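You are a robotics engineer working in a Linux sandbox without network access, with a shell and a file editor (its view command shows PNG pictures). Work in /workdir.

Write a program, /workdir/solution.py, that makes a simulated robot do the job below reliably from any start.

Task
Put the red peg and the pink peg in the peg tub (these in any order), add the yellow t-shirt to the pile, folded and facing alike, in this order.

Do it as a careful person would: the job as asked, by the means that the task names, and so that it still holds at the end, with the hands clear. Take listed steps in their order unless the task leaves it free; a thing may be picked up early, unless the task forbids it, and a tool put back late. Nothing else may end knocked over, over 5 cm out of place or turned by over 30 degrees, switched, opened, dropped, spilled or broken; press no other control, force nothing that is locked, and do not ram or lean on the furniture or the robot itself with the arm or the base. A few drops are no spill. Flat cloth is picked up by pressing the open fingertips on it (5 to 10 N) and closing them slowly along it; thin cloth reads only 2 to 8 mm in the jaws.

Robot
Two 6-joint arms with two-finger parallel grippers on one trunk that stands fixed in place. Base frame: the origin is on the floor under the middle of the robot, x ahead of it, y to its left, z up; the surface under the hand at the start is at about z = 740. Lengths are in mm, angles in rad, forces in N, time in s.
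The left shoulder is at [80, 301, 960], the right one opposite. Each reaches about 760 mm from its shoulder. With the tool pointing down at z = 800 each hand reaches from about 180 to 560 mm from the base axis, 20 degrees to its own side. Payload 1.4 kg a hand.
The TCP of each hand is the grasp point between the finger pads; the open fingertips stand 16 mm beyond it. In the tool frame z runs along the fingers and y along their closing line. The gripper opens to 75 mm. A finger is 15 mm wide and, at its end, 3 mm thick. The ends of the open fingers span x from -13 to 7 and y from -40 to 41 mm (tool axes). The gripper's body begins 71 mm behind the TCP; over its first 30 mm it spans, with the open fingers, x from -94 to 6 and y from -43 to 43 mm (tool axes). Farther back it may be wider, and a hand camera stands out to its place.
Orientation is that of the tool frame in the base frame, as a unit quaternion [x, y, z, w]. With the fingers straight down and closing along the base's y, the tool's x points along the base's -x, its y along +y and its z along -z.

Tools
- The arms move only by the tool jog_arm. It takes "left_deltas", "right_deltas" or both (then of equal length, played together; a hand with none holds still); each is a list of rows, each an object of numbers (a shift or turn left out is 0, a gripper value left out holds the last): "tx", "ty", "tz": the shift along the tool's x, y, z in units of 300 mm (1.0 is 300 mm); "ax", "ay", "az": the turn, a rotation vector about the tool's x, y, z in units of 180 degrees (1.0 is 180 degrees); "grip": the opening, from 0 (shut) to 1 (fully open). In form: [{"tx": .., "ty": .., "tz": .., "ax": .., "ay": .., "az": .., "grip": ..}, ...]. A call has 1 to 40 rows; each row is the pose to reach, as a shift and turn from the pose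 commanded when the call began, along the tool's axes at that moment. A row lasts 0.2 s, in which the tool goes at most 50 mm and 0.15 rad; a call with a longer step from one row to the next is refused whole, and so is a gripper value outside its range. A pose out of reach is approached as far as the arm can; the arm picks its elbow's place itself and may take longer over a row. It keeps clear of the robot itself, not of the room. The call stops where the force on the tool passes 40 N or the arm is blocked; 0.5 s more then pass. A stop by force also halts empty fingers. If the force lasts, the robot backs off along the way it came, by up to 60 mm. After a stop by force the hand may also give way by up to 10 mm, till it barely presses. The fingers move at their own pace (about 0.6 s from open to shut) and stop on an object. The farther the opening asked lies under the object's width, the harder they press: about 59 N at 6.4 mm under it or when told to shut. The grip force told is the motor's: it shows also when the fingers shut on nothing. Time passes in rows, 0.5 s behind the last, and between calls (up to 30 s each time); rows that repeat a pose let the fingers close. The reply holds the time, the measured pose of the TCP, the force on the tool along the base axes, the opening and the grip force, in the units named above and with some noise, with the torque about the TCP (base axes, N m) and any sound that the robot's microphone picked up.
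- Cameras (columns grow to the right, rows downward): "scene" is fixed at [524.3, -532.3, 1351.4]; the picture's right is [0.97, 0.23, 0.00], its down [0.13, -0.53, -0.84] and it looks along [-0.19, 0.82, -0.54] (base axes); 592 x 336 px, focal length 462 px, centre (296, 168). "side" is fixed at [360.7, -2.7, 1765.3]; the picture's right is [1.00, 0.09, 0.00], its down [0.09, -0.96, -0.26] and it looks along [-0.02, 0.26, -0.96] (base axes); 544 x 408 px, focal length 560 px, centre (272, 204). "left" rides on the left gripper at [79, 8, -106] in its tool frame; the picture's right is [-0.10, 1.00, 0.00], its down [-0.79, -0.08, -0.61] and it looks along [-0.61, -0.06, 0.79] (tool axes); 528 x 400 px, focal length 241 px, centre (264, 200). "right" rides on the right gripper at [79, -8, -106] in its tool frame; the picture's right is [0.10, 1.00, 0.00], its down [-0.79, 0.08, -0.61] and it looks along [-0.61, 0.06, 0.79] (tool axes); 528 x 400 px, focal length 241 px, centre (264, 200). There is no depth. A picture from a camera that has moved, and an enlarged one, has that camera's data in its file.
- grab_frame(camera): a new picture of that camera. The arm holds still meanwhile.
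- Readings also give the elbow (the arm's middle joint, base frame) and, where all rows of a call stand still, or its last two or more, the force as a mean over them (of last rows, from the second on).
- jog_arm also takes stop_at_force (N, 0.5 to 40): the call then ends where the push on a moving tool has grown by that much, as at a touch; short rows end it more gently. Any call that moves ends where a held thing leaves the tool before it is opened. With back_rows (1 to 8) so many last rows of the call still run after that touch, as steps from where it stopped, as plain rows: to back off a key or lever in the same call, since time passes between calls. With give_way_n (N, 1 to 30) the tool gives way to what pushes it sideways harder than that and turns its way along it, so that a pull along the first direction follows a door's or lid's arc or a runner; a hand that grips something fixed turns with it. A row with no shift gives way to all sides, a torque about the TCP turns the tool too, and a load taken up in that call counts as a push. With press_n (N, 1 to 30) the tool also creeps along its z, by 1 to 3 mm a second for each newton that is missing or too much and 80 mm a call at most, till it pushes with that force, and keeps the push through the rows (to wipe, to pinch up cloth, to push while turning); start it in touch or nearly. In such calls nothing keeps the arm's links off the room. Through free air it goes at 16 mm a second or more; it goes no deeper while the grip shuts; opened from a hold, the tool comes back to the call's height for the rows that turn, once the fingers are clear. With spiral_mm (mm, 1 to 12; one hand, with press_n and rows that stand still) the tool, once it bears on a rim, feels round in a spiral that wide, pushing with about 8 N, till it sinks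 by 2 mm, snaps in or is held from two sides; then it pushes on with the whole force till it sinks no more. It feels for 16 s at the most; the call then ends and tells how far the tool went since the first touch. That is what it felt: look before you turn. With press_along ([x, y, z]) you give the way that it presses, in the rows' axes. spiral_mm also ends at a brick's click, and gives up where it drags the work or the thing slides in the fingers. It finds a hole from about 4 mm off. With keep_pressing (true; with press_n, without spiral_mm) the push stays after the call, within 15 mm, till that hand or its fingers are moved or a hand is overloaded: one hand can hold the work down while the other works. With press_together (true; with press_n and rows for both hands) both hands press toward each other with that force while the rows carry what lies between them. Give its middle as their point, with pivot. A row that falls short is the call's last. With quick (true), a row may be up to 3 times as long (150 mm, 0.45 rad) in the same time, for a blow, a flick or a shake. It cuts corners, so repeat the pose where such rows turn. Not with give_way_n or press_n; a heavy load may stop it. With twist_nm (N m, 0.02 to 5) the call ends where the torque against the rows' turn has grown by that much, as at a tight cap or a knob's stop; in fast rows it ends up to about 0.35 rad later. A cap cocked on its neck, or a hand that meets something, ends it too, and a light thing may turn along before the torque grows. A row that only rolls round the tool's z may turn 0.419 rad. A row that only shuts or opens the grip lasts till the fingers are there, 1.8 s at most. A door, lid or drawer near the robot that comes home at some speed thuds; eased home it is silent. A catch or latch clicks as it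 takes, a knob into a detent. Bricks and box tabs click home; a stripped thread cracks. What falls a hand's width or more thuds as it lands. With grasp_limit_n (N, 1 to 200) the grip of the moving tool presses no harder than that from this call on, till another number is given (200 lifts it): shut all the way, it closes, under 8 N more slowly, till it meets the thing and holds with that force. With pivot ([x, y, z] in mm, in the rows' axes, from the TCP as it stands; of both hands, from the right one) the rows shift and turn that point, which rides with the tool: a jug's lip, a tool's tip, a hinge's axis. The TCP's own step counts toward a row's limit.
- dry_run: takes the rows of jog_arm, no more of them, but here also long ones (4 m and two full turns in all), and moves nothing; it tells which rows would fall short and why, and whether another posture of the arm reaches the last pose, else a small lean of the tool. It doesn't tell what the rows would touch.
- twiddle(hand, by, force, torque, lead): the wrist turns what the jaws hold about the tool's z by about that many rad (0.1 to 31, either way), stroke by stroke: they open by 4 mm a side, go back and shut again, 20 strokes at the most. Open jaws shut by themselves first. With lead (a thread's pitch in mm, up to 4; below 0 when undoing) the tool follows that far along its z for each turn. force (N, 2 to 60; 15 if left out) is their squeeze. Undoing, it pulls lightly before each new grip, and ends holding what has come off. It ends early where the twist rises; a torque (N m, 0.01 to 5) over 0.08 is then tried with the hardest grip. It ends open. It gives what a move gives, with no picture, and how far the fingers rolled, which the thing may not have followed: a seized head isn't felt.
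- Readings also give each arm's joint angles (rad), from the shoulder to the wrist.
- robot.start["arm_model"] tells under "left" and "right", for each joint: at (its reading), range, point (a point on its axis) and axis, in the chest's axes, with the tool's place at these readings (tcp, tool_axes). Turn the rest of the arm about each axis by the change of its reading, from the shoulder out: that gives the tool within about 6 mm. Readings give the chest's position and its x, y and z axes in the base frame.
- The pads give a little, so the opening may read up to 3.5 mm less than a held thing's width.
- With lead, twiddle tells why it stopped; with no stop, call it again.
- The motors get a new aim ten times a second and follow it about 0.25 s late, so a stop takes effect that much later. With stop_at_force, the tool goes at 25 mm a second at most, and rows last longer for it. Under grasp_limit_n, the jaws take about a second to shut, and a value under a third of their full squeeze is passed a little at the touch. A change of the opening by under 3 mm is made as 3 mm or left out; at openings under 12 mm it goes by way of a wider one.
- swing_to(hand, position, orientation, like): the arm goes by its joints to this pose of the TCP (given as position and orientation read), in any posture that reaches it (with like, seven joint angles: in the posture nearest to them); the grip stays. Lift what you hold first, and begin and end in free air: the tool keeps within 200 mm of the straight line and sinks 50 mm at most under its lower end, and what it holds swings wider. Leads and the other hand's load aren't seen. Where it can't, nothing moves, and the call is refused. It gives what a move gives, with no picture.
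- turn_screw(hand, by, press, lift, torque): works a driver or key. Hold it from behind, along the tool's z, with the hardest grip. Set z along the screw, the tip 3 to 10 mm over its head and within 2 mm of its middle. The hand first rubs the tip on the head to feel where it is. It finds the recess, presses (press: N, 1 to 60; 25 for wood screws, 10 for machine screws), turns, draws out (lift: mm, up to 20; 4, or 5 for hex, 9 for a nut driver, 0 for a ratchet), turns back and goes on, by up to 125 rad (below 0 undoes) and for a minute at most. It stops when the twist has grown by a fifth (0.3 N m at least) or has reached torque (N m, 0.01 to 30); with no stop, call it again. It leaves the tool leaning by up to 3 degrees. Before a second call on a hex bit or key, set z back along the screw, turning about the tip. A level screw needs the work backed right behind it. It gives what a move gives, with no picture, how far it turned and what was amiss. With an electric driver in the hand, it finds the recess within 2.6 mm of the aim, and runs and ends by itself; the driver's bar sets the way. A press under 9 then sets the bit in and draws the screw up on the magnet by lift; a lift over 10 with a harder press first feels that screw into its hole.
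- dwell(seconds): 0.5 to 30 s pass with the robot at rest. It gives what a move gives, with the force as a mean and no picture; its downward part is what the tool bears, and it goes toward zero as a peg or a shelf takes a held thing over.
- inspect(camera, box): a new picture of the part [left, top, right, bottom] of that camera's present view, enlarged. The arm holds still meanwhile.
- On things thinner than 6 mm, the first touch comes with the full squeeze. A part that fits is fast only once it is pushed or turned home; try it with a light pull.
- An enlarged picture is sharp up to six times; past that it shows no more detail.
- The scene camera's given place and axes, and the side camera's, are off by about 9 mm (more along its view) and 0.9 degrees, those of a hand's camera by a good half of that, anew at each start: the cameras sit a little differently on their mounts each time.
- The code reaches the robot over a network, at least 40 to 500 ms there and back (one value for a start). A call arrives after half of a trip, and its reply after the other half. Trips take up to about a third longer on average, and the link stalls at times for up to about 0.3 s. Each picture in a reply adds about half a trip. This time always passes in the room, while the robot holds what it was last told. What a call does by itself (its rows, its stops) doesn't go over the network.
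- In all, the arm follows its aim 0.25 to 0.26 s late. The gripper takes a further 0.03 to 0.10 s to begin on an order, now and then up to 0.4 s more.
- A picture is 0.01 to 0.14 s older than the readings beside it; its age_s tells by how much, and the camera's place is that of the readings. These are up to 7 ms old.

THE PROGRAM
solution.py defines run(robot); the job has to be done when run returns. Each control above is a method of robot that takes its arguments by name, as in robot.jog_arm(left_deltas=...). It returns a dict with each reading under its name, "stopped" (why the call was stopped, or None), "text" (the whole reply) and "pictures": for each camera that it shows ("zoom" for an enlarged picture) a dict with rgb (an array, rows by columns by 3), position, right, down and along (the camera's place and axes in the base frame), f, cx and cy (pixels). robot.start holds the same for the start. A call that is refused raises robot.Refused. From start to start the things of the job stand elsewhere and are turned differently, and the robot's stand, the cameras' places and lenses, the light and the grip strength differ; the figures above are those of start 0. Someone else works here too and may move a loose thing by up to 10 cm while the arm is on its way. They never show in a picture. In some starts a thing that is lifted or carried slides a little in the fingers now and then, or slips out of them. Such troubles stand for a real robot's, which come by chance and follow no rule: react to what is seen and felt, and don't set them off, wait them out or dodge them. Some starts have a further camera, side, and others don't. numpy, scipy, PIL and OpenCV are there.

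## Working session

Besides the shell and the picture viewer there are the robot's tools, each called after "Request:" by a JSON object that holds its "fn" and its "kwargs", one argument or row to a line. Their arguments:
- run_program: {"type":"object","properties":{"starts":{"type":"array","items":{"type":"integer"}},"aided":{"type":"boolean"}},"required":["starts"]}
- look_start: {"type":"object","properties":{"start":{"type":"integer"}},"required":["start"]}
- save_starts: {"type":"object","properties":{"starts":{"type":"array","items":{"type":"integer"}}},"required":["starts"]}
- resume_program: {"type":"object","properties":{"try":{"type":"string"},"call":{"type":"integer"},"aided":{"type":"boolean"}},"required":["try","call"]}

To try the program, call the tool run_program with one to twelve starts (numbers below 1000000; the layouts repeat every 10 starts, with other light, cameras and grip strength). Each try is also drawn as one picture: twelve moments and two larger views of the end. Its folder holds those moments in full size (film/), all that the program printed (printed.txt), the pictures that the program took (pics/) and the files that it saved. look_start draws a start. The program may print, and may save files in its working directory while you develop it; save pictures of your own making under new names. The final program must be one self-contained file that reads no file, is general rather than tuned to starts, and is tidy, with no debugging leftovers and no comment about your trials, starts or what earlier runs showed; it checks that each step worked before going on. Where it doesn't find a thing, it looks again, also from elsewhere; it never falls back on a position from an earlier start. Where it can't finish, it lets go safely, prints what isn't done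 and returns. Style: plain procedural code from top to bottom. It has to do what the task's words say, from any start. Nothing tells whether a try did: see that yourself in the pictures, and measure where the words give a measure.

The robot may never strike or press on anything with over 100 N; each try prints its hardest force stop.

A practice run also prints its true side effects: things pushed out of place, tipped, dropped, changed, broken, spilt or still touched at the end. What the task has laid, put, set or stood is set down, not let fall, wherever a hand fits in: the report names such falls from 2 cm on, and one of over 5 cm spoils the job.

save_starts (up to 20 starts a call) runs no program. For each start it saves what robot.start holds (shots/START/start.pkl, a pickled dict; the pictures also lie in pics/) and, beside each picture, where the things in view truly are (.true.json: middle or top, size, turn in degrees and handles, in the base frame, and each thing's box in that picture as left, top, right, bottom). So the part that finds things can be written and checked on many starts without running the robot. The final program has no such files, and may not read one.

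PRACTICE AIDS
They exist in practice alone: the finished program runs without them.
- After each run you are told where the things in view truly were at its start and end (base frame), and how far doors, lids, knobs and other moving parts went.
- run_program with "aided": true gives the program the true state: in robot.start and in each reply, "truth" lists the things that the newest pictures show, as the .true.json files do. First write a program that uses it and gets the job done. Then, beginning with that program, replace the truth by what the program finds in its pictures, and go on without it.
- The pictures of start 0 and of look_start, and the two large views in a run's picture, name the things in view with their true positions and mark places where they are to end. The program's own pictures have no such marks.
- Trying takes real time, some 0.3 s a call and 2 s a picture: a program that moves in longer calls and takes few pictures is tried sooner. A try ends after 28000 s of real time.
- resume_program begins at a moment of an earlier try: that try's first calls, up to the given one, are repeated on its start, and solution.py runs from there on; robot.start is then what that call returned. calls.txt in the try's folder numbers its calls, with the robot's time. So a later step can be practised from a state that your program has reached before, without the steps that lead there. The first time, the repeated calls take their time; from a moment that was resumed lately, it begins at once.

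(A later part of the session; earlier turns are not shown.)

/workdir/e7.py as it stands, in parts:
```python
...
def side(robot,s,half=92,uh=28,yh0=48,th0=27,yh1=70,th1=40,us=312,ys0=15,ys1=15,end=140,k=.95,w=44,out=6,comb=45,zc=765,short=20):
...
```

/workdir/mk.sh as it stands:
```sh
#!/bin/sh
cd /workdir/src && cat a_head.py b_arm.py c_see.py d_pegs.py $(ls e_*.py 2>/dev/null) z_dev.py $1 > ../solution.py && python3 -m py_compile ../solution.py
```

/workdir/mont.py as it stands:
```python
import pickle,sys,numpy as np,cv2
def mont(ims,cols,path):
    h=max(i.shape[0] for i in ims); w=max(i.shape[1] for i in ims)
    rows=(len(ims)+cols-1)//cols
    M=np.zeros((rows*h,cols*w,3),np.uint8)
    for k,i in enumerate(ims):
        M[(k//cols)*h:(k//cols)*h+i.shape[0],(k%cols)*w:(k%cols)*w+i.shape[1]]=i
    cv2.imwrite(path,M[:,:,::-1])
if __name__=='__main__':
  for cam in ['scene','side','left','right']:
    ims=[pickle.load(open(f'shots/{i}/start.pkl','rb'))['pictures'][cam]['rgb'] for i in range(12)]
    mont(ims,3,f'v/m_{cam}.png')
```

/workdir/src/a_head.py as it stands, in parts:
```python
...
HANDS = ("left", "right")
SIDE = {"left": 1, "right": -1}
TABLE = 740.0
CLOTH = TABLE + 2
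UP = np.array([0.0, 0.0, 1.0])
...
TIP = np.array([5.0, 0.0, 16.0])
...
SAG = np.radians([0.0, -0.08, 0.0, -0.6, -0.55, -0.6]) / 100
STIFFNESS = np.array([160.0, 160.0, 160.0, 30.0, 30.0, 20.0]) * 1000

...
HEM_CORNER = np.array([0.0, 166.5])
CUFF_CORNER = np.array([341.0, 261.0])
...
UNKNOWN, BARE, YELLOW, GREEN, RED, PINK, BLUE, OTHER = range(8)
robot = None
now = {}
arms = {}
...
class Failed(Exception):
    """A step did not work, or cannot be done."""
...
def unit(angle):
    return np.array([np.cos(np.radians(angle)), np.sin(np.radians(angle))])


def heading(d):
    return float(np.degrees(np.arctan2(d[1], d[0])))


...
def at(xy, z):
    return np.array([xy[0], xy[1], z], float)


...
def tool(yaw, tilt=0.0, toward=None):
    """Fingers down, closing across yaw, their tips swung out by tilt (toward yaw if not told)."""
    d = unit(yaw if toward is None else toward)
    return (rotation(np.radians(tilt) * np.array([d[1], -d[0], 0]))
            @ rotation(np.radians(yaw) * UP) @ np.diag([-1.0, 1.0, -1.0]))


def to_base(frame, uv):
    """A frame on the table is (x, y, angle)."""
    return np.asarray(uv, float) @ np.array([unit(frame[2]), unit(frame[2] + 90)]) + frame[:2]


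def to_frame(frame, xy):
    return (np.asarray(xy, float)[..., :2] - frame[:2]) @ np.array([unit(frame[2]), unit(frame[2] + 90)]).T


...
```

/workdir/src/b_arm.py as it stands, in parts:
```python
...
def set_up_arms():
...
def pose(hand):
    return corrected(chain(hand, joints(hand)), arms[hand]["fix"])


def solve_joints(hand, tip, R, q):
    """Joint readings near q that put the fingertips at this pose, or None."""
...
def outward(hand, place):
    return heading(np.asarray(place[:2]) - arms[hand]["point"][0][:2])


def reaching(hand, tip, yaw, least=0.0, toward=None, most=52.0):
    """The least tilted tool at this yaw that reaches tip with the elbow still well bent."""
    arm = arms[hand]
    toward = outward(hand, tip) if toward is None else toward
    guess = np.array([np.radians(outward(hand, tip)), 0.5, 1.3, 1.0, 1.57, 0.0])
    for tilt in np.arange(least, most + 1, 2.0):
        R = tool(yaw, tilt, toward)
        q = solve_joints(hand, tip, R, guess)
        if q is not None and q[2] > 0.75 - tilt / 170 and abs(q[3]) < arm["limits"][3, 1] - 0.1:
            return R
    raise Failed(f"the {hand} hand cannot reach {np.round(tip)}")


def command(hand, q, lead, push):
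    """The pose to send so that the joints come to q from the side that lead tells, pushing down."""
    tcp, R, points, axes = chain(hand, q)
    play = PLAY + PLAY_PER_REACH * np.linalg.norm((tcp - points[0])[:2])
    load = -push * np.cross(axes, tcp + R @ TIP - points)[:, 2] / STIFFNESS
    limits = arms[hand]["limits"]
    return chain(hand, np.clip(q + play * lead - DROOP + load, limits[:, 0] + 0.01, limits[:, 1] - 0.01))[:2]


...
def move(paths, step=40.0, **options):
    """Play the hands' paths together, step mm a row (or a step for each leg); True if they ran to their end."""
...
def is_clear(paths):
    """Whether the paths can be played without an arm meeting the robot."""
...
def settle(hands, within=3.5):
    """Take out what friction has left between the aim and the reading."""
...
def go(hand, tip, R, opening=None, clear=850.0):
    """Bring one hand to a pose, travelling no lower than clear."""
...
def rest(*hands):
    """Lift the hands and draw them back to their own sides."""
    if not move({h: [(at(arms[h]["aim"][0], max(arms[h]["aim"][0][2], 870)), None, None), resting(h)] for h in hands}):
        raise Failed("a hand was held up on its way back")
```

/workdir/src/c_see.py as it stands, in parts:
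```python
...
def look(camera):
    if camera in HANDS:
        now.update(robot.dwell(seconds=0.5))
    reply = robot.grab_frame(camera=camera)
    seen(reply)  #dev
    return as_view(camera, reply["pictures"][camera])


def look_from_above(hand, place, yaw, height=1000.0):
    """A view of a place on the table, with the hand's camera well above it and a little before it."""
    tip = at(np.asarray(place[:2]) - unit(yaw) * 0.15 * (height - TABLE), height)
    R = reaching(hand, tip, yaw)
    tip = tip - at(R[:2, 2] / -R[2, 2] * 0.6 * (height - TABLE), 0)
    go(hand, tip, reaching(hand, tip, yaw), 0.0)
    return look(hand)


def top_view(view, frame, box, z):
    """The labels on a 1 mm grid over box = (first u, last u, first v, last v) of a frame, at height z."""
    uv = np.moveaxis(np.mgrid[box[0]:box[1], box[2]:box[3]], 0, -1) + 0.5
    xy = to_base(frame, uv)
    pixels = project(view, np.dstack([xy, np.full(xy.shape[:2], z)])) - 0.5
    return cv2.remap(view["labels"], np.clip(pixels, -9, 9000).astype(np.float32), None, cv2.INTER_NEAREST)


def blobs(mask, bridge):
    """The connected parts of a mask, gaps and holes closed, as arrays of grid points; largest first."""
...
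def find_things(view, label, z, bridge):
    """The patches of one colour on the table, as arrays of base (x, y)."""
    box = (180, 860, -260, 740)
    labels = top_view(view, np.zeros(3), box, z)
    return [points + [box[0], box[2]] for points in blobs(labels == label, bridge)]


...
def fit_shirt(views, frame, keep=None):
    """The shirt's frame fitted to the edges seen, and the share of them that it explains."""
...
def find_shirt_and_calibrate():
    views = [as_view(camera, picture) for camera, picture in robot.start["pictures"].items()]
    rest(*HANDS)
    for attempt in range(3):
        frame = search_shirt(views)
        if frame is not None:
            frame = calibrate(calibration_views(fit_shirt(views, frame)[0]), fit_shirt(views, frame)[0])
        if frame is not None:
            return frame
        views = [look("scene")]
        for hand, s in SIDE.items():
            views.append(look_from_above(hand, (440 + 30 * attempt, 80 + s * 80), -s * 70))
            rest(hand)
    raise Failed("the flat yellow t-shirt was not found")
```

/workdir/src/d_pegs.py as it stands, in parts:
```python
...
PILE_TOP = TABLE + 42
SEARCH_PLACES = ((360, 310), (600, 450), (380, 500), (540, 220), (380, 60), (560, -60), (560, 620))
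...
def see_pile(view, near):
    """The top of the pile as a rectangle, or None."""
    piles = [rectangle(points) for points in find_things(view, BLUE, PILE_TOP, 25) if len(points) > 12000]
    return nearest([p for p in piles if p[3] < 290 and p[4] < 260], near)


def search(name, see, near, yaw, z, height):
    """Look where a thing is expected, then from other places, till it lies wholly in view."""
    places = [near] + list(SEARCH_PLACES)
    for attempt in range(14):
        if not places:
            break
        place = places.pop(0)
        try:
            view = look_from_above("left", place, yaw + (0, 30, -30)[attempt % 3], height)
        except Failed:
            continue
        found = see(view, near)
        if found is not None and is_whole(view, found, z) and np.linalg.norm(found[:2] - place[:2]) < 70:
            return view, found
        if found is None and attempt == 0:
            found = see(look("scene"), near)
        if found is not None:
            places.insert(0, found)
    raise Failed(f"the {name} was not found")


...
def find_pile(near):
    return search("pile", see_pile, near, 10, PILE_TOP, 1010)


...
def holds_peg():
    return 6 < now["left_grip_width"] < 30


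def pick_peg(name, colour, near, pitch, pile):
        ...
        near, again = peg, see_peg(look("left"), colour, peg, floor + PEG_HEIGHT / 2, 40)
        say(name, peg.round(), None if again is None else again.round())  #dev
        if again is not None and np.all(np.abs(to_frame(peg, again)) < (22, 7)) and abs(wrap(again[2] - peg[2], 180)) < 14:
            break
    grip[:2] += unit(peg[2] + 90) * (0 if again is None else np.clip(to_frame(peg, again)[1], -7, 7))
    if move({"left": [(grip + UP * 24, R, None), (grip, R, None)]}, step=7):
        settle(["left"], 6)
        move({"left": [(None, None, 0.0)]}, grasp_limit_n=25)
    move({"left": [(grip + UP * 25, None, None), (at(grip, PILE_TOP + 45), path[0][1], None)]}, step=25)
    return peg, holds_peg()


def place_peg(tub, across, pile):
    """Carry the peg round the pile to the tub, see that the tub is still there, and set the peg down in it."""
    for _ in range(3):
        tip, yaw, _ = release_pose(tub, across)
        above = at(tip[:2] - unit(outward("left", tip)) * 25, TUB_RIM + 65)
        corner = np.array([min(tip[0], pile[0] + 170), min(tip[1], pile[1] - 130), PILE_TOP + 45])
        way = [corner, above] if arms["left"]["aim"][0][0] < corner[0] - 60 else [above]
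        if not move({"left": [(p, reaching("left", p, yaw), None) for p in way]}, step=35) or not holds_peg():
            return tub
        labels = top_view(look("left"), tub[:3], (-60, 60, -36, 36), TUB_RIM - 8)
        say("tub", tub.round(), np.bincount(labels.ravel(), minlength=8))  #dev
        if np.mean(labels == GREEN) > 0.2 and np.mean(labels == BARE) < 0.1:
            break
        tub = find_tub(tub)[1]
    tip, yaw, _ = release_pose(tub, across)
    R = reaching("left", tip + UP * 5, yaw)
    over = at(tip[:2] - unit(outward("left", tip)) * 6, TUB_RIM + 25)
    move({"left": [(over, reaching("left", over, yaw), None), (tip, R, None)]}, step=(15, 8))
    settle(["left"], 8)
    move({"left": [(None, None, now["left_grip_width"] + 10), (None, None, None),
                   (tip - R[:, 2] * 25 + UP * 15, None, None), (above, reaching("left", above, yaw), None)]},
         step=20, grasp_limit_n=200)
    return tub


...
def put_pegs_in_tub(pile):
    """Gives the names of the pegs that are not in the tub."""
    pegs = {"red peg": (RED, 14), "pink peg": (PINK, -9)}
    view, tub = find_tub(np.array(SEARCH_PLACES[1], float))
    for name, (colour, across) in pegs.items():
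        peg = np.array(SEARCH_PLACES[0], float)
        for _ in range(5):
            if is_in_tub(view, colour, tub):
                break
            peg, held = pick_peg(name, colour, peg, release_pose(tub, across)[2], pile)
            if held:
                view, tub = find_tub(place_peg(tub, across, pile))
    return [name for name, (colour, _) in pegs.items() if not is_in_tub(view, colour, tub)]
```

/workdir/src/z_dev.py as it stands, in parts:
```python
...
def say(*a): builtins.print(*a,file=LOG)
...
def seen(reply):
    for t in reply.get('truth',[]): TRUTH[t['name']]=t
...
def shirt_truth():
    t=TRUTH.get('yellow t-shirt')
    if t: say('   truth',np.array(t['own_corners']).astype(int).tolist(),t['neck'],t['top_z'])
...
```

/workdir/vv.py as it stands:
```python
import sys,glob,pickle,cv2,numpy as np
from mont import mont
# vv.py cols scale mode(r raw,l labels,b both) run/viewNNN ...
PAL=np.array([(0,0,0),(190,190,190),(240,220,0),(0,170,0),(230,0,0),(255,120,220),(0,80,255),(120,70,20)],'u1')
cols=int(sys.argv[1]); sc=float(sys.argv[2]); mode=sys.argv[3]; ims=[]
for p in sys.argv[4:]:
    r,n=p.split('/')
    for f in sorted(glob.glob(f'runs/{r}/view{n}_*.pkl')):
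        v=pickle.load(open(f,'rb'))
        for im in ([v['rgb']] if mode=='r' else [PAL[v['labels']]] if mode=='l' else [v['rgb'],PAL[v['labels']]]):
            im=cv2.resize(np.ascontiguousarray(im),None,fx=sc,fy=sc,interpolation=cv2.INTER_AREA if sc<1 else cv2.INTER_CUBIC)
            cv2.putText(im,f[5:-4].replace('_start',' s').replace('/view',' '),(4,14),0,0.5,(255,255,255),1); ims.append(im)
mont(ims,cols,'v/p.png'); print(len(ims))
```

```bash
cd /workdir && for s in 23 26 29; do echo == $s; sed -n '/^calibration/,$p' runs/014_start$s/log.txt | cut -c1-140 | grep -v "File\|\^\^" | tail -22; done; echo; sed -n '/^calibration/,$p' runs/014_start25/log.txt | cut -c1-120 | head -70
```

```text
== 23
  view021_left
  go:318 t=76.5 r=102 |l [ 316  460 1010] e[-2  2  0] F[9 4 5] w0.0 
  view022_left
  go:318 t=80.4 r=107 |l [ 315  493 1010] e[ 0 -1  0] F[9 6 5] w0.0 
  view023_left
  go:318 t=83.4 r=111 |l [ 314  476 1010] e[-1  1  0] F[-7 -6 -7] w0.0 
  view024_left
  go:318 t=86.3 r=115 |l [ 315  460 1009] e[-2  1 -1] F[9 4 4] w0.0 
  view025_left
  go:318 t=90.3 r=121 |l [ 314  493 1010] e[ 0 -2  0] F[8 5 6] w0.0 
  view026_left
  go:318 t=93.5 r=125 |l [ 315  479 1010] e[-1  1  0] F[-8 -6 -6] w0.0 
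  view027_left
  go:318 t=96.4 r=129 |l [ 314  456 1010] e[-4 -1  0] F[8 4 6] w0.0 
  view028_left
Traceback (most recent call last):
<run_path>.Failed: the pile was not found

== 26
  view021_left
  go:318 t=78.5 r=103 |l [ 291  498 1012] e[-2  1  2] F[7 4 3] w0.0 
  view022_left
  go:318 t=82.7 r=108 |l [ 290  534 1009] e[ 2 -1 -1] F[8 6 5] w0.0 
  view023_left
  go:318 t=85.7 r=113 |l [ 287  515 1010] e[0 0 0] F[-8 -7 -7] w0.0 
  view024_left
  go:318 t=88.8 r=117 |l [ 293  497 1009] e[-1  0 -1] F[8 5 5] w0.0 
  view025_left
  go:318 t=92.9 r=122 |l [ 291  534 1010] e[ 3 -1  0] F[7 7 5] w0.0 
  view026_left
  go:318 t=96.0 r=126 |l [ 287  515 1011] e[0 0 1] F[-7 -6 -6] w0.0 
  view027_left
  go:318 t=99.0 r=131 |l [ 292  496 1009] e[-1 -1 -1] F[7 5 4] w0.0 
  view028_left
Traceback (most recent call last):
<run_path>.Failed: the pile was not found

== 29
  go:318 t=110.1 r=154 |l [558 482 945] e[ 5 -1  5] F[-1  0 -4] w0.0 
  view026_left
  go:318 t=113.2 r=159 |l [570 478 939] e[-2  0 -1] F[15  8  5] w0.0 
  view027_left
  go:318 t=117.4 r=164 |l [541 486 940] e[1 0 0] F[15  7  5] w0.0 
  view028_left
  go:318 t=121.1 r=169 |l [334 309 901] e[-2 -1  1] F[8 1 0] w0.0 
  view029_left
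  pick_peg:712 t=124.4 r=174 |l [338 285 789] e[-1 -1  0] F[-2  1  2] w36.0 
  view030_left
pink peg [339. 286.  -0.  82.  23.] [343. 286.  -0.  85.  23.]
  pick_peg:718 t=128.2 r=179 |l [340 285 744] e[ 1 -1  0] F[1 1 3] w36.0 
  pick_peg:720 t=129.8 r=182 |l [340 285 744] e[ 1 -1  0] F[0 1 5] w16.8 
  pick_peg:721 t=131.2 r=184 |l [339 285 826] e[ 0 -1 -1] F[ 7  0 -2] w16.8 
Traceback (most recent call last):
<run_path>.Failed: the left hand cannot reach [556. 298. 827.]


calibration [1.1 1.2 1.3 1.1 1.2 0.2 1.1 0.9 1.3 1.3 1.2 0.9] [248.4 100.9   0.4] [-0.1 -1.1  0.9  0.9  0.1  1.3] [ 0.  
  go:318 t=56.2 r=71 |l [ 325  482 1009] e[ 3  2 -1] F[-7 -5 -5] w0.0 
  view015_left
  go:318 t=59.5 r=76 |l [ 311  452 1010] e[0 1 0] F[7 4 4] w0.0 
  view016_left
  go:318 t=63.8 r=82 |l [ 305  488 1009] e[ 1 -1 -1] F[8 5 4] w0.0 
  view017_left
  go:318 t=67.1 r=87 |l [ 303  472 1011] e[0 0 1] F[-7 -5 -6] w0.0 
  view018_left
pile [353. 487.   1. 212. 179.]
  go:318 t=71.2 r=93 |l [537 409 937] e[-1 -1 -3] F[-14  -3  -5] w0.0 
  view019_left
  view020_scene
  go:318 t=75.3 r=100 |l [569 505 941] e[3 5 1] F[-2 -2  2] w0.0 
  view021_left
  go:318 t=81.3 r=107 |l [338 308 900] e[ 2 -2  0] F[8 0 2] w0.0 
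  view022_left
  go:318 t=84.7 r=113 |l [275 297 901] e[0 0 1] F[ 7 -1  2] w0.0 
  view023_left
  pick_peg:712 t=88.9 r=119 |l [289 309 789] e[-9 -1  0] F[4 2 0] w36.0 
  view024_left
red peg [297. 310.   7.  84.  22.] [298. 307.   7.  90.  23.]
  pick_peg:718 t=92.7 r=123 |l [297 306 744] e[-2 -1  0] F[1 3 6] w36.0 
  pick_peg:720 t=94.6 r=126 |l [297 306 743] e[-2 -1 -1] F[2 1 5] w16.9 
  pick_peg:721 t=96.1 r=129 |l [309 309 827] e[10  2  0] F[-7 -1  1] w16.9 
  place_peg:732 t=101.5 r=137 |l [640 549 836] e[-2  4 -4] F[-16  -9  -2] w16.9 
  view025_left
tub [652. 555. -90. 141.  90.] [ 125   49   17 7731  509    0    0  209]
  place_peg:742 t=106.2 r=146 |l [664 557 752] e[-2  2 -2] F[3 2 3] w16.9 
  place_peg:744 t=109.1 r=150 |l [649 550 850] e[ 7  5 10] F[-16  -8  -1] w27.0 
  go:318 t=110.9 r=152 |l [555 491 943] e[8 1 3] F[ 2  1 -4] w0.0 
  view026_left
  go:318 t=114.5 r=157 |l [568 492 938] e[-2 -1 -2] F[9 3 1] w0.0 
  view027_left
  go:318 t=119.0 r=163 |l [533 494 939] e[ 2 -2 -1] F[15  8  6] w0.0 
  view028_left
  go:318 t=123.1 r=169 |l [333 309 901] e[-3 -1  1] F[9 0 0] w0.0 
  view029_left
  pick_peg:712 t=127.2 r=174 |l [399 339 789] e[-2  0  0] F[0 0 4] w36.0 
  view030_left
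pink peg [402. 339.  17.  87.  24.] [404. 339.  18.  87.  23.]
  pick_peg:718 t=131.0 r=179 |l [402 339 744] e[0 0 0] F[2 0 4] w36.0 
  pick_peg:720 t=132.9 r=181 |l [401 339 743] e[-1  0 -1] F[-1  0  5] w16.9 
  pick_peg:721 t=134.8 r=184 |l [404 339 827] e[2 0 0] F[ 1  0 -4] w16.9 
  place_peg:732 t=140.2 r=193 |l [610 547 837] e[-2  4 -3] F[-14  -9  -1] w16.9 
  view031_left
tub [644. 554. -90. 142. 102.] [ 323  631  133 5117  744 1032    0  660]
  place_peg:742 t=145.0 r=202 |l [638 558 765] e[4 5 7] F[-16  -9   4] w16.9 
  settle:306 t=145.9 r=203 |l [642 558 766] e[7 4 8] F[16 10  0] w16.9 
  settle:306 t=146.8 r=205 |l [641 558 764] e[6 4 6] F[0 0 2] w16.9 
  place_peg:744 t=149.1 r=209 |l [615 544 842] e[3 1 2] F[ 1  0 -4] w27.0 
  go:318 t=151.4 r=212 |l [551 491 943] e[5 0 3] F[ 3  2 -4] w0.0 
  view032_left
missing []
  go:318 t=155.5 r=217 |l [ 301  467 1012] e[ 2 -3  2] F[6 4 4] w0.0 
  view033_left
pile [353. 489.   1. 213. 180.]
  rest:329 t=158.7 r=221 |l [267 360 929] e[-3  0 -1] F[7 3 2] w0.0 
```

```bash
cd /workdir && python3 vv.py 6 0.52 b 014_start23/01[5-9] 014_start23/020 014_start26/01[5-9] 014_start26/020 014_start22/01[6-9] 014_start22/02[01]; grep -h "^pile" runs/014*/log.txt
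```

```text
36
pile [369. 449.   0. 213. 179.]
pile [369. 449.   1. 213. 178.]
pile [371. 548. -12. 214. 181.]
pile [369. 548. -12. 214. 180.]
pile [375. 458.   5. 211. 177.]
pile [391. 486.   9. 215. 179.]
pile [392. 487.  10. 216. 178.]
pile [353. 487.   1. 212. 179.]
pile [353. 489.   1. 213. 180.]
pile [371. 488.  10. 215. 177.]
pile [371. 488.   9. 214. 179.]
pile [392. 533.  16. 216. 177.]
pile [390. 535.  14. 216. 178.]
pile [386. 428.   8. 214. 177.]
```

View /workdir/v/p.png

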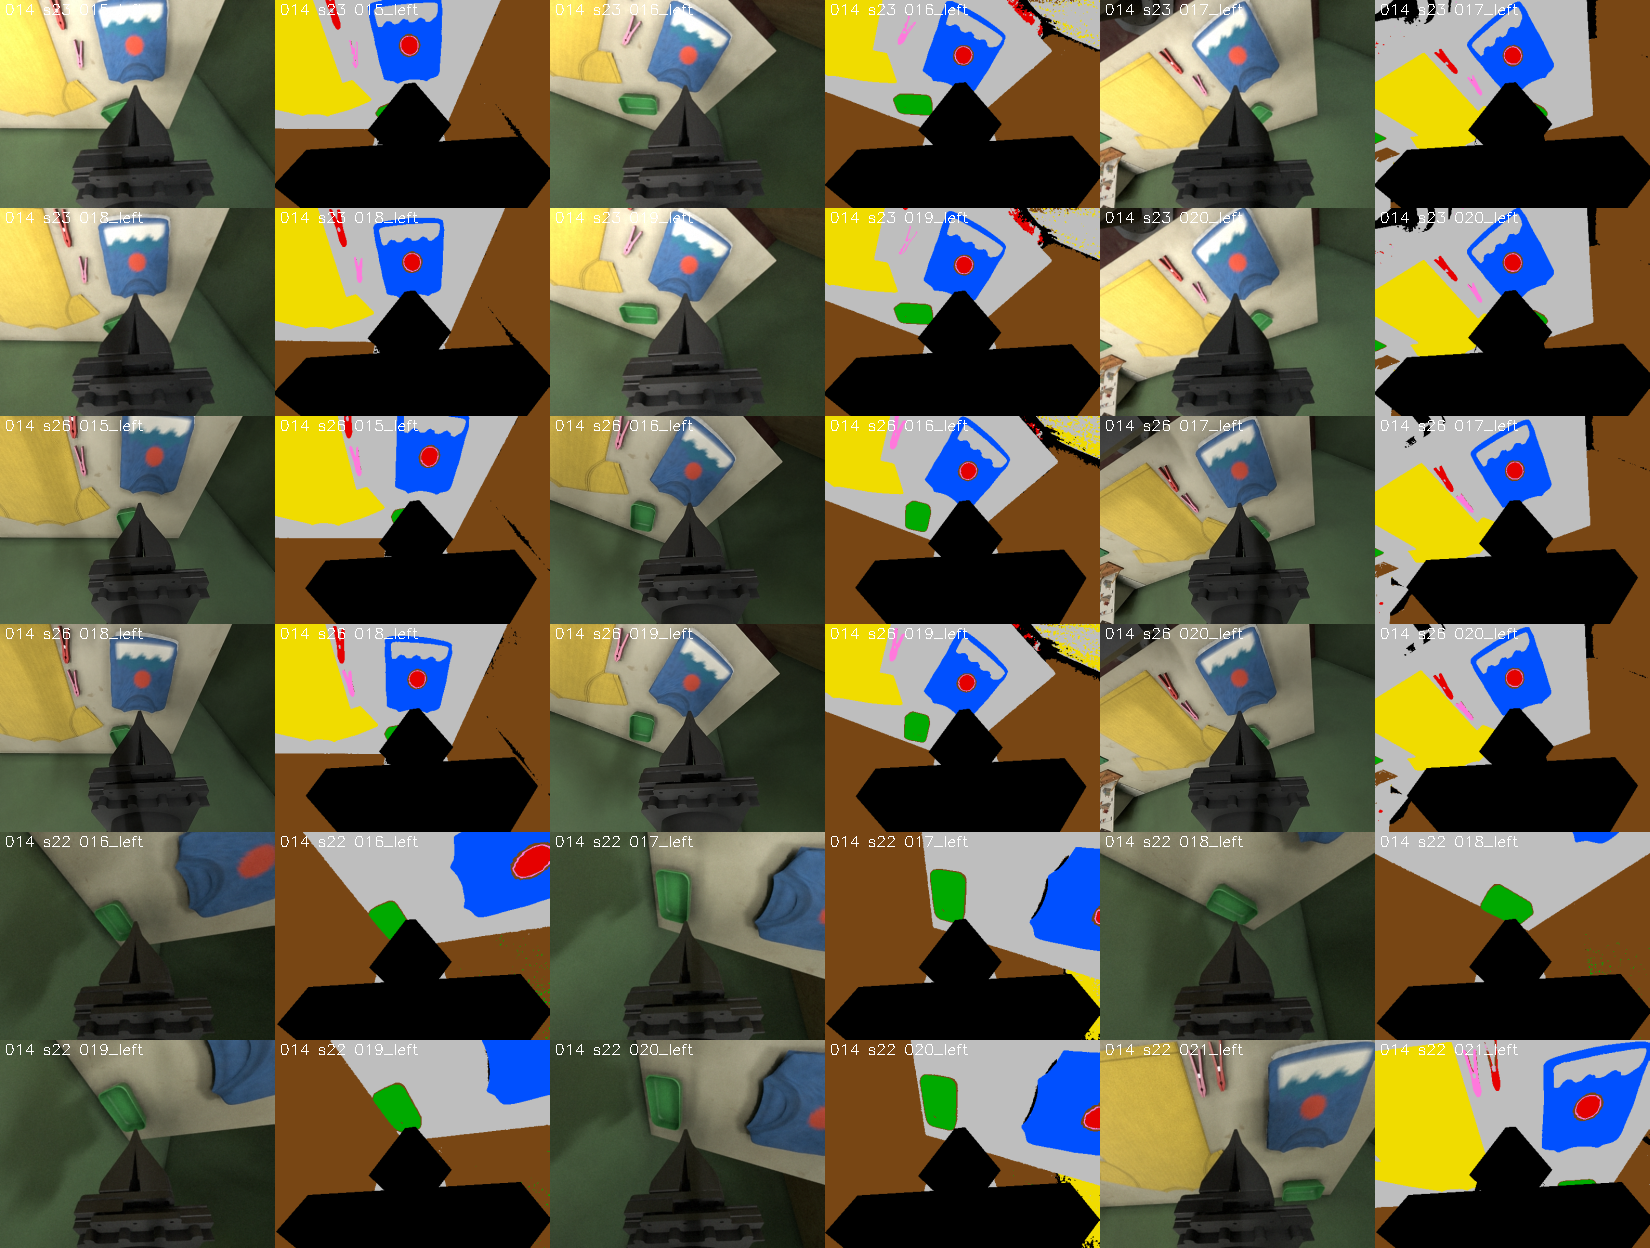

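```bash
cd /workdir && python3 - <<'EOF'
p='src/b_arm.py'; s=open(p).read()
a=s.index('def reaching('); b=s.index('def command(')
s=s[:a]+'''def can_reach(hand, tip, R):
    """Whether the arm gets there with its elbow still well bent."""
    guess = np.array([np.radians(outward(hand, tip)), 0.5, 1.3, 1.0, 1.57, 0.0])
    q = solve_joints(hand, tip, R, guess)
    return (q is not None and q[2] > 0.75 - np.arccos(min(-R[2, 2], 1)) / 3
            and abs(q[3]) < arms[hand]["limits"][3, 1] - 0.1)


def reaching(hand, tip, yaw, least=0.0, toward=None):
    """The least tilted tool at this yaw that reaches tip."""
    for tilt in np.arange(least, 54, 2.0):
        R = tool(yaw, tilt, outward(hand, tip) if toward is None else toward)
        if can_reach(hand, tip, R):
            return R
    raise Failed(f"the {hand} hand cannot reach {np.round(tip)}")


'''+s[b:]
open(p,'w').write(s)
p='src/c_see.py'; s=open(p).read()
a=s.index('def look_from_above('); b=s.index('def top_view(')
s=s[:a]+'''def viewpoint(hand, place, yaw, height):
    """The pose at this height from which the hand's camera has a place in clear view."""
    for tilt in np.arange(0, 50, 3.0):
        R = tool(yaw, tilt, outward(hand, place))
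        camera, ray = R @ (CAMERA - TIP), R @ CLEAR_VIEW
        tip = at(place[:2] - camera[:2] - ray[:2] * (TABLE + 15 - height - camera[2]) / ray[2], height)
        if can_reach(hand, tip, R):
            return tip, R
    raise Failed(f"the {hand} hand cannot look at {np.round(place[:2])}")


def look_from_above(hand, place, yaw, height):
    go(hand, *viewpoint(hand, place, yaw, height), 75.0 if arms[hand]["opening"] else None)
    return look(hand)


'''+s[b:]
s=s.replace("views.append(look_from_above(hand, (440 + 30 * attempt, 80 + s * 80), -s * 70))","views.append(look_from_above(hand, np.array([440 + 30 * attempt, 80 + s * 80]), -s * 70, 1000))")
open(p,'w').write(s)
p='src/a_head.py'; s=open(p).read()
s=s.replace('''STIFFNESS =''','''CAMERA = np.array([79.0, 0.0, -106.0])
CLEAR_VIEW = np.array([-0.29, 0.0, 0.96])
STIFFNESS =''')
open(p,'w').write(s)
p='src/d_pegs.py'; s=open(p).read()
s=s.replace('''        way = [corner, above] if arms["left"]["aim"][0][0] < corner[0] - 60 else [above]
        if not move({"left": [(p, reaching("left", p, yaw), None) for p in way]}, step=35) or not holds_peg():''','''        way = [corner, above] if arms["left"]["aim"][0][0] < corner[0] - 60 else [above]
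        path = [(p, reaching("left", p, yaw + outward("left", p) - outward("left", above)), None) for p in way]
        if not move({"left": path}, step=35) or not holds_peg():''')
s=s.replace("(tip - R[:, 2] * 25 + UP * 15, None, None)","(tip - R[:, 2] * 12 + UP * 25, None, None)")
s=s.replace('(RED, 14), "pink peg": (PINK, -9)','(RED, 16), "pink peg": (PINK, -2)')
s=s.replace("find_things(view, BLUE, PILE_TOP, 25)","find_things(view, BLUE, PILE_TOP - 10, 25)")
s=s.replace('''        place = places.pop(0)
''','''        place = np.array(places.pop(0), float)
''')
s=s.replace('''    move({"left": [(grip + UP * 25, None, None), (at(grip, PILE_TOP + 45), path[0][1], None)]}, step=25)
    return peg, holds_peg()''','''    move({"left": [(grip + UP * 25, None, None), (at(grip, PILE_TOP + 45), path[0][1], None)]}, step=25)
    return peg, holds_peg()''')
open(p,'w').write(s)
EOF
cat > src/e_cloth.py <<'EOF'

# ---------------------------------------------------------------- handling cloth

V = dict(half=94, cuff_w=36, hem_w=40, out=5, bulge=16, comb=30, low=14, push=10, fold_w=44, length=234,  #dev
         carry_w=60, carry_out=8, lay_tilt=28, lay_z=22, unroll=45, hem_comb=15)  #dev


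def press_down(grips, floor):
    """Set the open fingertips on the cloth. grips gives each hand's (middle, tool, opening)."""
    for _ in range(2):
        move({h: [(at(p, floor + 45), R, w), (at(p, floor + 16), R, w)] for h, (p, R, w) in grips.items()}, step=(35, 10))
        settle(grips)
        move({h: [(at(p, floor), R, w), (at(p, floor - 1), R, w, V["push"])] for h, (p, R, w) in grips.items()}, step=6)
        if all(np.linalg.norm(pose(h)[0][:2] - grips[h][0]) < 9 for h in grips):
            break


def pinch(edges, floor=CLOTH):
    """Pinch up the cloth at its edge. edges gives each hand's (point outside the edge, way in, tool, opening).

    The inner finger stays where it came down while the outer one sweeps the edge toward it.
    Gives for each hand the place where that inner finger took hold.
    """
    press_down({h: (p + way * w / 2, R, w) for h, (p, way, R, w) in edges.items()}, floor)
    holds = {h: pose(h)[0][:2] + way * w / 2 for h, (p, way, R, w) in edges.items()}
    paths = {}
    for hand, (_, way, _, w) in edges.items():
        start = arms[hand]["aim"][0]
        paths[hand] = [(start + at(way * part * w / 2, 0), None, opening, V["push"])
                       for part, opening in ((0.25, 0.85 * w), (0.5, 0.62 * w), (0.75, 0.4 * w), (1.0, 0.0), (1.0, 0.0))]
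    move(paths, grasp_limit_n=200)
    return holds


def holds_cloth(hand):
    return now[hand + "_grip_width"] > 0.4


def over_fold(reach, bulge, count=4):
    """The way of a held edge over its fold line, as (distance past the line, height), the cloth hanging slack."""
    part = np.linspace(-1, 1, 2 * count + 1)[1:]
    return np.c_[part * reach, (1 - np.abs(part)) * (reach + 4 * bulge * np.abs(part))]


def survey(frame, spread):
    """Both hands look at the shirt from above, each at its own side."""
    paths = {}
    for hand, s in SIDE.items():
        tip, R = viewpoint(hand, to_base(frame, (spread[0], s * spread[1])), frame[2] - s * 85, 985)
        paths[hand] = [(at(arms[hand]["aim"][0], max(arms[hand]["aim"][0][2], 850)), None, None), (tip, R, 75.0)]
    move(paths)
    return [look(hand) for hand in HANDS]


def look_at_shirt(frame, middle, hand="left"):
    return look_from_above(hand, to_base(frame, middle), frame[2] - SIDE[hand] * 85, 1000)


def yellow_outline(views, frame, z):
    """The largest patch of yellow, as points of a frame."""
    box = (-120, 560, -330, 330)
    votes = sum((labels == YELLOW) * 1.0 - (labels == BARE) for labels in (top_view(v, frame, box, z) for v in views))
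    found = blobs(cv2.morphologyEx((votes > 0).astype(np.uint8), cv2.MORPH_OPEN, np.ones((5, 5), np.uint8)), 9)
    if not found:
        raise Failed("the yellow t-shirt is lost from view")
    return found[0] + [box[0], box[2]]


def border(points, axis, sign, first, last):
    """The patch's border on one side along an axis, for each mm across from first to last."""
    across = np.floor(points[:, 1 - axis]).astype(int)
    found = [(k + 0.5, sign * (sign * points[across == k, axis]).max()) for k in range(int(first), int(last), 2) if (across == k).any()]
    if len(found) < 3:
        raise Failed("the yellow t-shirt does not lie as expected")
    return np.array(found)


# ---------------------------------------------------------------- folding

def fold_side(frame, s, goal, half):
    """Take cuff and hem corner on side s, draw the shirt to the goal frame, and fold that side over."""
    near, far = ("left", "right") if s > 0 else ("right", "left")
    yaws = {near: frame[2] - s * 8, far: frame[2] + s * 55}
    ways = {h: unit(yaws[h] - s * 90) for h in HANDS}
    cuff = to_base(frame, (CUFF_CORNER + [-3, V["out"] - 3]) * [1, s])
    corner = to_base(frame, (HEM_CORNER + [1, -4]) * [1, s]) - ways[far] * V["out"]
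    edges = {near: (cuff, ways[near], reaching(near, at(cuff, CLOTH + 45), yaws[near], 6, yaws[near]), V["cuff_w"]),
             far: (corner, ways[far], tool(yaws[far], 27), V["hem_w"])}
    move({h: [(at(p + way * w / 2, 850), R, w)] for h, (p, way, R, w) in edges.items()})
    holds = {h: to_frame(frame, p) for h, p in pinch(edges).items()}
    say("holds", holds, [now[h + "_grip_width"] for h in HANDS])  #dev

    paths, steps = {}, [10]
    for hand in HANDS:
        u, v = holds[hand]
        reach = s * v - half
        low = V["low"] + (4 if s > 0 else 0) + (6 if hand == far else 0)
        places = [at(to_base(frame, (u, v)), CLOTH + 8), at(to_base(goal, (u, v)), CLOTH + 8)]
        for past, height in over_fold(reach - 3, V["bulge"]):
            places.append(at(to_base(goal, (u, s * (half + 3 - past))), CLOTH + max(height + 3, low if past > 0 else 8)))
        parts = np.r_[0, 0, np.linspace(0, 1, len(places) - 1)[1:]]
        if hand == near:
            tools = [edges[near][2]] + [reaching(near, p, yaws[near] - s * 6 * k, 8) for p, k in zip(places[1:], parts[1:])]
        else:
            tools = [tool(yaws[far] + s * 15 * k, 27 + 13 * min(1, 2 * k)) for k in parts]
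        paths[hand] = [(p, R, None) for p, R in zip(places, tools)]
    say("clear", is_clear(paths))  #dev
    move(paths, step=[10, 14] + [24] * 6 + [16, 12])
    say("laid", [now[h + "_grip_width"] for h in HANDS])  #dev
    onward = at(unit(goal[2] - s * 90), 0)
    paths = {}
    for hand, comb in ((near, V["comb"]), (far, V["hem_comb"])):
        tip = arms[hand]["aim"][0]
        yaw = heading(-arms[hand]["aim"][1][:2, 0])
        places = [tip + onward * comb, tip + onward * comb + UP * 35 - at(unit(goal[2]), 0) * (15 if hand == near else 0)]
        places.append(at(places[-1], 840) + (onward * 80 if hand == far else -onward * 60))
        paths[hand] = [(None, None, 24.0), (None, None, None)] + [
            (p, reaching(hand, p, yaws[near] - s * 6, 8) if hand == near else None, None) for p in places]
    move(paths, step=[40, 40, 15, 20, 40])


def measure_strip(frame):
    """The frame of the shirt with both sides folded in, and its points in that frame."""
    view = look_at_shirt(frame, (225, 0))
    points = yellow_outline([view], frame, CLOTH + 4)
    sides = [border(points, 1, s, 30, 400) for s in (1, -1)]
    count = min(map(len, sides))
    slope, offset = np.polyfit(sides[0][:count, 0], (sides[0][:count, 1] + sides[1][:count, 1]) / 2, 1)
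    hem = np.median(border(points, 0, -1, offset - 60, offset + 60)[:, 1])
    strip = np.r_[to_base(frame, (hem, offset + slope * hem)), frame[2] + np.degrees(slope)]
    say("strip", strip.round(1), "edges", sides[0][::18, 1].round(), sides[1][::18, 1].round())  #dev
    return strip, to_frame(strip, to_base(frame, points))


def fold_in_half(frame, points):
    """Lay the hem on the shoulders."""
    way, edges, w = unit(frame[2]), {}, V["fold_w"]
    for hand, s in SIDE.items():
        v = s * max(s * np.median(border(points, 1, s, 10, 45)[:, 1]) - 24, 58)
        u = np.median(border(points, 0, -1, v - 8, v + 8)[:, 1])
        edges[hand] = (to_base(frame, (u - V["out"] - 1, v)), way, tool(frame[2] - s * 88, 30), w)
    move({h: [(at(p + way * w / 2, 850), R, w)] for h, (p, way, R, w) in edges.items()})
    holds = {h: to_frame(frame, p) for h, p in pinch(edges, CLOTH + 1).items()}
    say("holds", holds, [now[h + "_grip_width"] for h in HANDS])  #dev
    held = np.mean([u for u, v in holds.values()])
    length = np.percentile(points[:, 0], 99.8)
    place = lambda hand, u, height: at(to_base(frame, (u, holds[hand][1])), CLOTH + height)
    move({h: [(place(h, held, z), None, None) for z in (20, 210)] for h in HANDS}, step=(10, 25))
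    seen_points = yellow_outline([look(h) for h in HANDS], frame, CLOTH + 3)
    neck = np.percentile(seen_points[np.abs(seen_points[:, 1]) < 75, 0], 99.8)
    say("length", length, "neck", neck, "held", held)  #dev
    neck = np.clip(neck, held + 260, held + 335)
    fold, reach = neck - V["length"], length - held - V["length"] - 9
    paths = {}
    for hand, s in SIDE.items():
        paths[hand] = []
        for past, height in over_fold(reach, V["bulge"])[3:]:
            tip = place(hand, fold + past, max(height + 14, 26))
            yaw = frame[2] - s * (88 - 20 * past / reach)
            paths[hand].append((tip, reaching(hand, tip, yaw, 30 + 6 * past / reach, yaw + s * 35 * past / reach), None))
    say("clear", is_clear(paths))  #dev
    move(paths, step=(25, 25, 25, 20, 14))
    say("laid", [now[h + "_grip_width"] for h in HANDS])  #dev
    paths = {}
    for hand, s in SIDE.items():
        tip, R = arms[hand]["aim"]
        ahead = tip + at(way * V["comb"], -4)
        R = reaching(hand, ahead + UP * 30, frame[2] - s * 64, 36, frame[2] - s * 30)
        paths[hand] = [(None, None, 26.0), (None, None, None), (ahead, R, None), (ahead + UP * 30, R, None),
                       (ahead + at(unit(frame[2] + s * 125) * 90, 80), R, None)]
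    move(paths, step=[40, 40, 15, 20, 40])
    return np.r_[to_base(frame, (fold, 0)), frame[2]]


def measure_bundle(frame):
    """The frame of the folded shirt, at the middle of its fold, and its points in that frame."""
    points = yellow_outline([look_at_shirt(frame, (115, 0))], frame, CLOTH + 8)
    fold = np.median(border(points, 0, -1, -40, 40)[:, 1])
    sides = [border(points, 1, s, fold + 20, fold + 190) for s in (1, -1)]
    count = min(map(len, sides))
    slope, offset = np.polyfit(sides[0][:count, 0], (sides[0][:count, 1] + sides[1][:count, 1]) / 2, 1)
    bundle = np.r_[to_base(frame, (fold, offset + slope * fold)), frame[2] + np.degrees(slope)]
    say("bundle", bundle.round(1), "length", points[:, 0].max() - fold, "edges", sides[0][::14, 1].round(), sides[1][::14, 1].round())  #dev
    return bundle, to_frame(bundle, to_base(frame, points))


def lay_on_pile(frame, points, pile):
    """Lift the folded shirt by its fold, turn it round in the air, and lay it face up on the pile."""
    way, w = unit(frame[2]), V["carry_w"]
    edge = to_base(frame, (-V["carry_out"], 0))
    R = reaching("left", at(edge + way * w / 2, CLOTH + 45), frame[2] - 90, 0, frame[2] - 90)
    go("left", at(edge + way * w / 2, 850), R, w)
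    hold = pinch({"left": (edge, way, R, w)}, CLOTH + 3)["left"]
    length = np.percentile(points[:, 0], 99.5)
    hanging = length - to_frame(frame, hold)[0]
    say("hanging", hanging, now["left_grip_width"])  #dev
    top = PILE_TOP + hanging + 35
    path = []
    for ahead, height in ((0, 20), (25, 90), (50, 170), (50, top - CLOTH)):
        tip = at(hold + way * ahead, CLOTH + height)
        path.append((tip, reaching("left", tip, frame[2] - 90, min(20, height / 8)), None))
    move({"left": path}, step=(10, 25, 25, 25))
    devlook("scene", "side")  #dev
    start, along = path[-1][0], unit(pile[2])
    far = pile[:2] + along * length / 2
    end = at(far + along * 15, top)
    path = []
    for part in np.linspace(0, 1, 9)[1:]:
        tip = start + (end - start) * part
        tip -= at(unit(outward("left", tip)) * 40 * np.sin(np.pi * part), 0)
        toward = outward("left", tip) + (pile[2] - outward("left", tip)) * part ** 3
        path.append((tip, reaching("left", tip, frame[2] - 90 + part * (pile[2] - frame[2] + 180), 20 + 8 * part, toward), None))
    move({"left": path}, step=25)
    devlook("scene", "side")  #dev
    path = []
    for past, height in over_fold(hanging, 30)[3:]:
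        tip = at(far - along * past + along * 15 * (1 - past / hanging), PILE_TOP + max(height + 8, V["lay_z"]))
        path.append((tip, reaching("left", tip, pile[2] + 90, V["lay_tilt"], pile[2]), None))
    move({"left": path}, step=(20, 20, 20, 16, 12))
    devlook("scene", "side")  #dev
    tip = path[-1][0]
    back = tip - at(along * V["unroll"], -8)
    move({"left": [(tip + UP * 8, None, 45.0), (None, None, None), (back, tool(pile[2] + 90, 10, pile[2]), None),
                   (back + UP * 60, None, None)]}, step=(40, 40, 12, 25))
EOF
cat >> src/z_dev.py <<'EOF'
def devlook(*cams):
    for c in cams:
        if c in robot.start['pictures']: seen(robot.grab_frame(camera=c))
    shirt_truth()
def start_number():
    import os,re
    m=re.search(r'start(\d+)',os.getcwd()); say('cwd',os.getcwd())
    return int(m.group(1)) if m else int(sum(robot.start['left_position'])*10)
EOF
cat > src/x3.py <<'EOF'
def main():
    set_up_arms()
    n=start_number()
    V.update([dict(),dict(cuff_w=30,hem_w=32,fold_w=38,carry_w=50,comb=20),dict(comb=0,hem_comb=0,bulge=24,carry_w=70,lay_tilt=14)][n%3]); say(n,V)
    frame=find_shirt_and_calibrate()
    pile=find_pile(np.array(SEARCH_PLACES[2],float))[1]; say('pile',pile.round())
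    rest('left')
    goal=np.array([max(245,frame[0]-18),max(0,frame[1]-105),0])
    fold_side(frame,-1,goal,V['half']); rest(*HANDS)
    views=[look_at_shirt(goal,(225,150)),look_at_shirt(goal,(225,0))]
    frame,share=fit_shirt(views,goal,lambda p:p[:,1]>-40); shirt_truth()
    e=border(yellow_outline(views[1:],frame,CLOTH+4),1,-1,10,420); say('goal',goal,'frame',frame.round(1),share,'fold',e[::20,1].round())
    rest('left')
    fold_side(frame,1,frame,V['half']); rest(*HANDS)
    strip,points=measure_strip(frame); shirt_truth(); rest('left')
    frame=fold_in_half(strip,points); rest(*HANDS)
    frame,points=measure_bundle(frame); shirt_truth()
    lay_on_pile(frame,points,pile)
    look_from_above('left',pile,10,1010); rest('left'); devlook('scene','side'); say(TRUTH.get('yellow t-shirt'))
EOF
./mk.sh x3.py && cat t10.py | head -50
```

```text
import pickle,sys,os,numpy as np,cv2,time
os.makedirs('/tmp/w',exist_ok=True); os.chdir('/tmp/w'); sys.path.insert(0,'/workdir')
import solution as S
from mont import mont
from see import PAL
class R: pass
ims=[]
for i in range(20):
    S.robot=R(); S.robot.start=pickle.load(open(f'/workdir/shots/{i}/start.pkl','rb')); S.whites.clear(); S.set_up_arms()
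    V=[S.as_view(c,p) for c,p in S.robot.start['pictures'].items() if c!='side']; t=time.time()
    f=S.search_shirt(V); print(i,f,S.fit_shirt(V,f),round(time.time()-t,2),[S.see_tub(v,np.zeros(2)) is not None for v in V])
    if i<6:
        for v in V[1:]:
            im=v['rgb'].copy(); im[v['labels']==0]=im[v['labels']==0]//2+[100,0,100]; ims.append(im)
mont(ims[:8],4,'/workdir/v/p.png')
```

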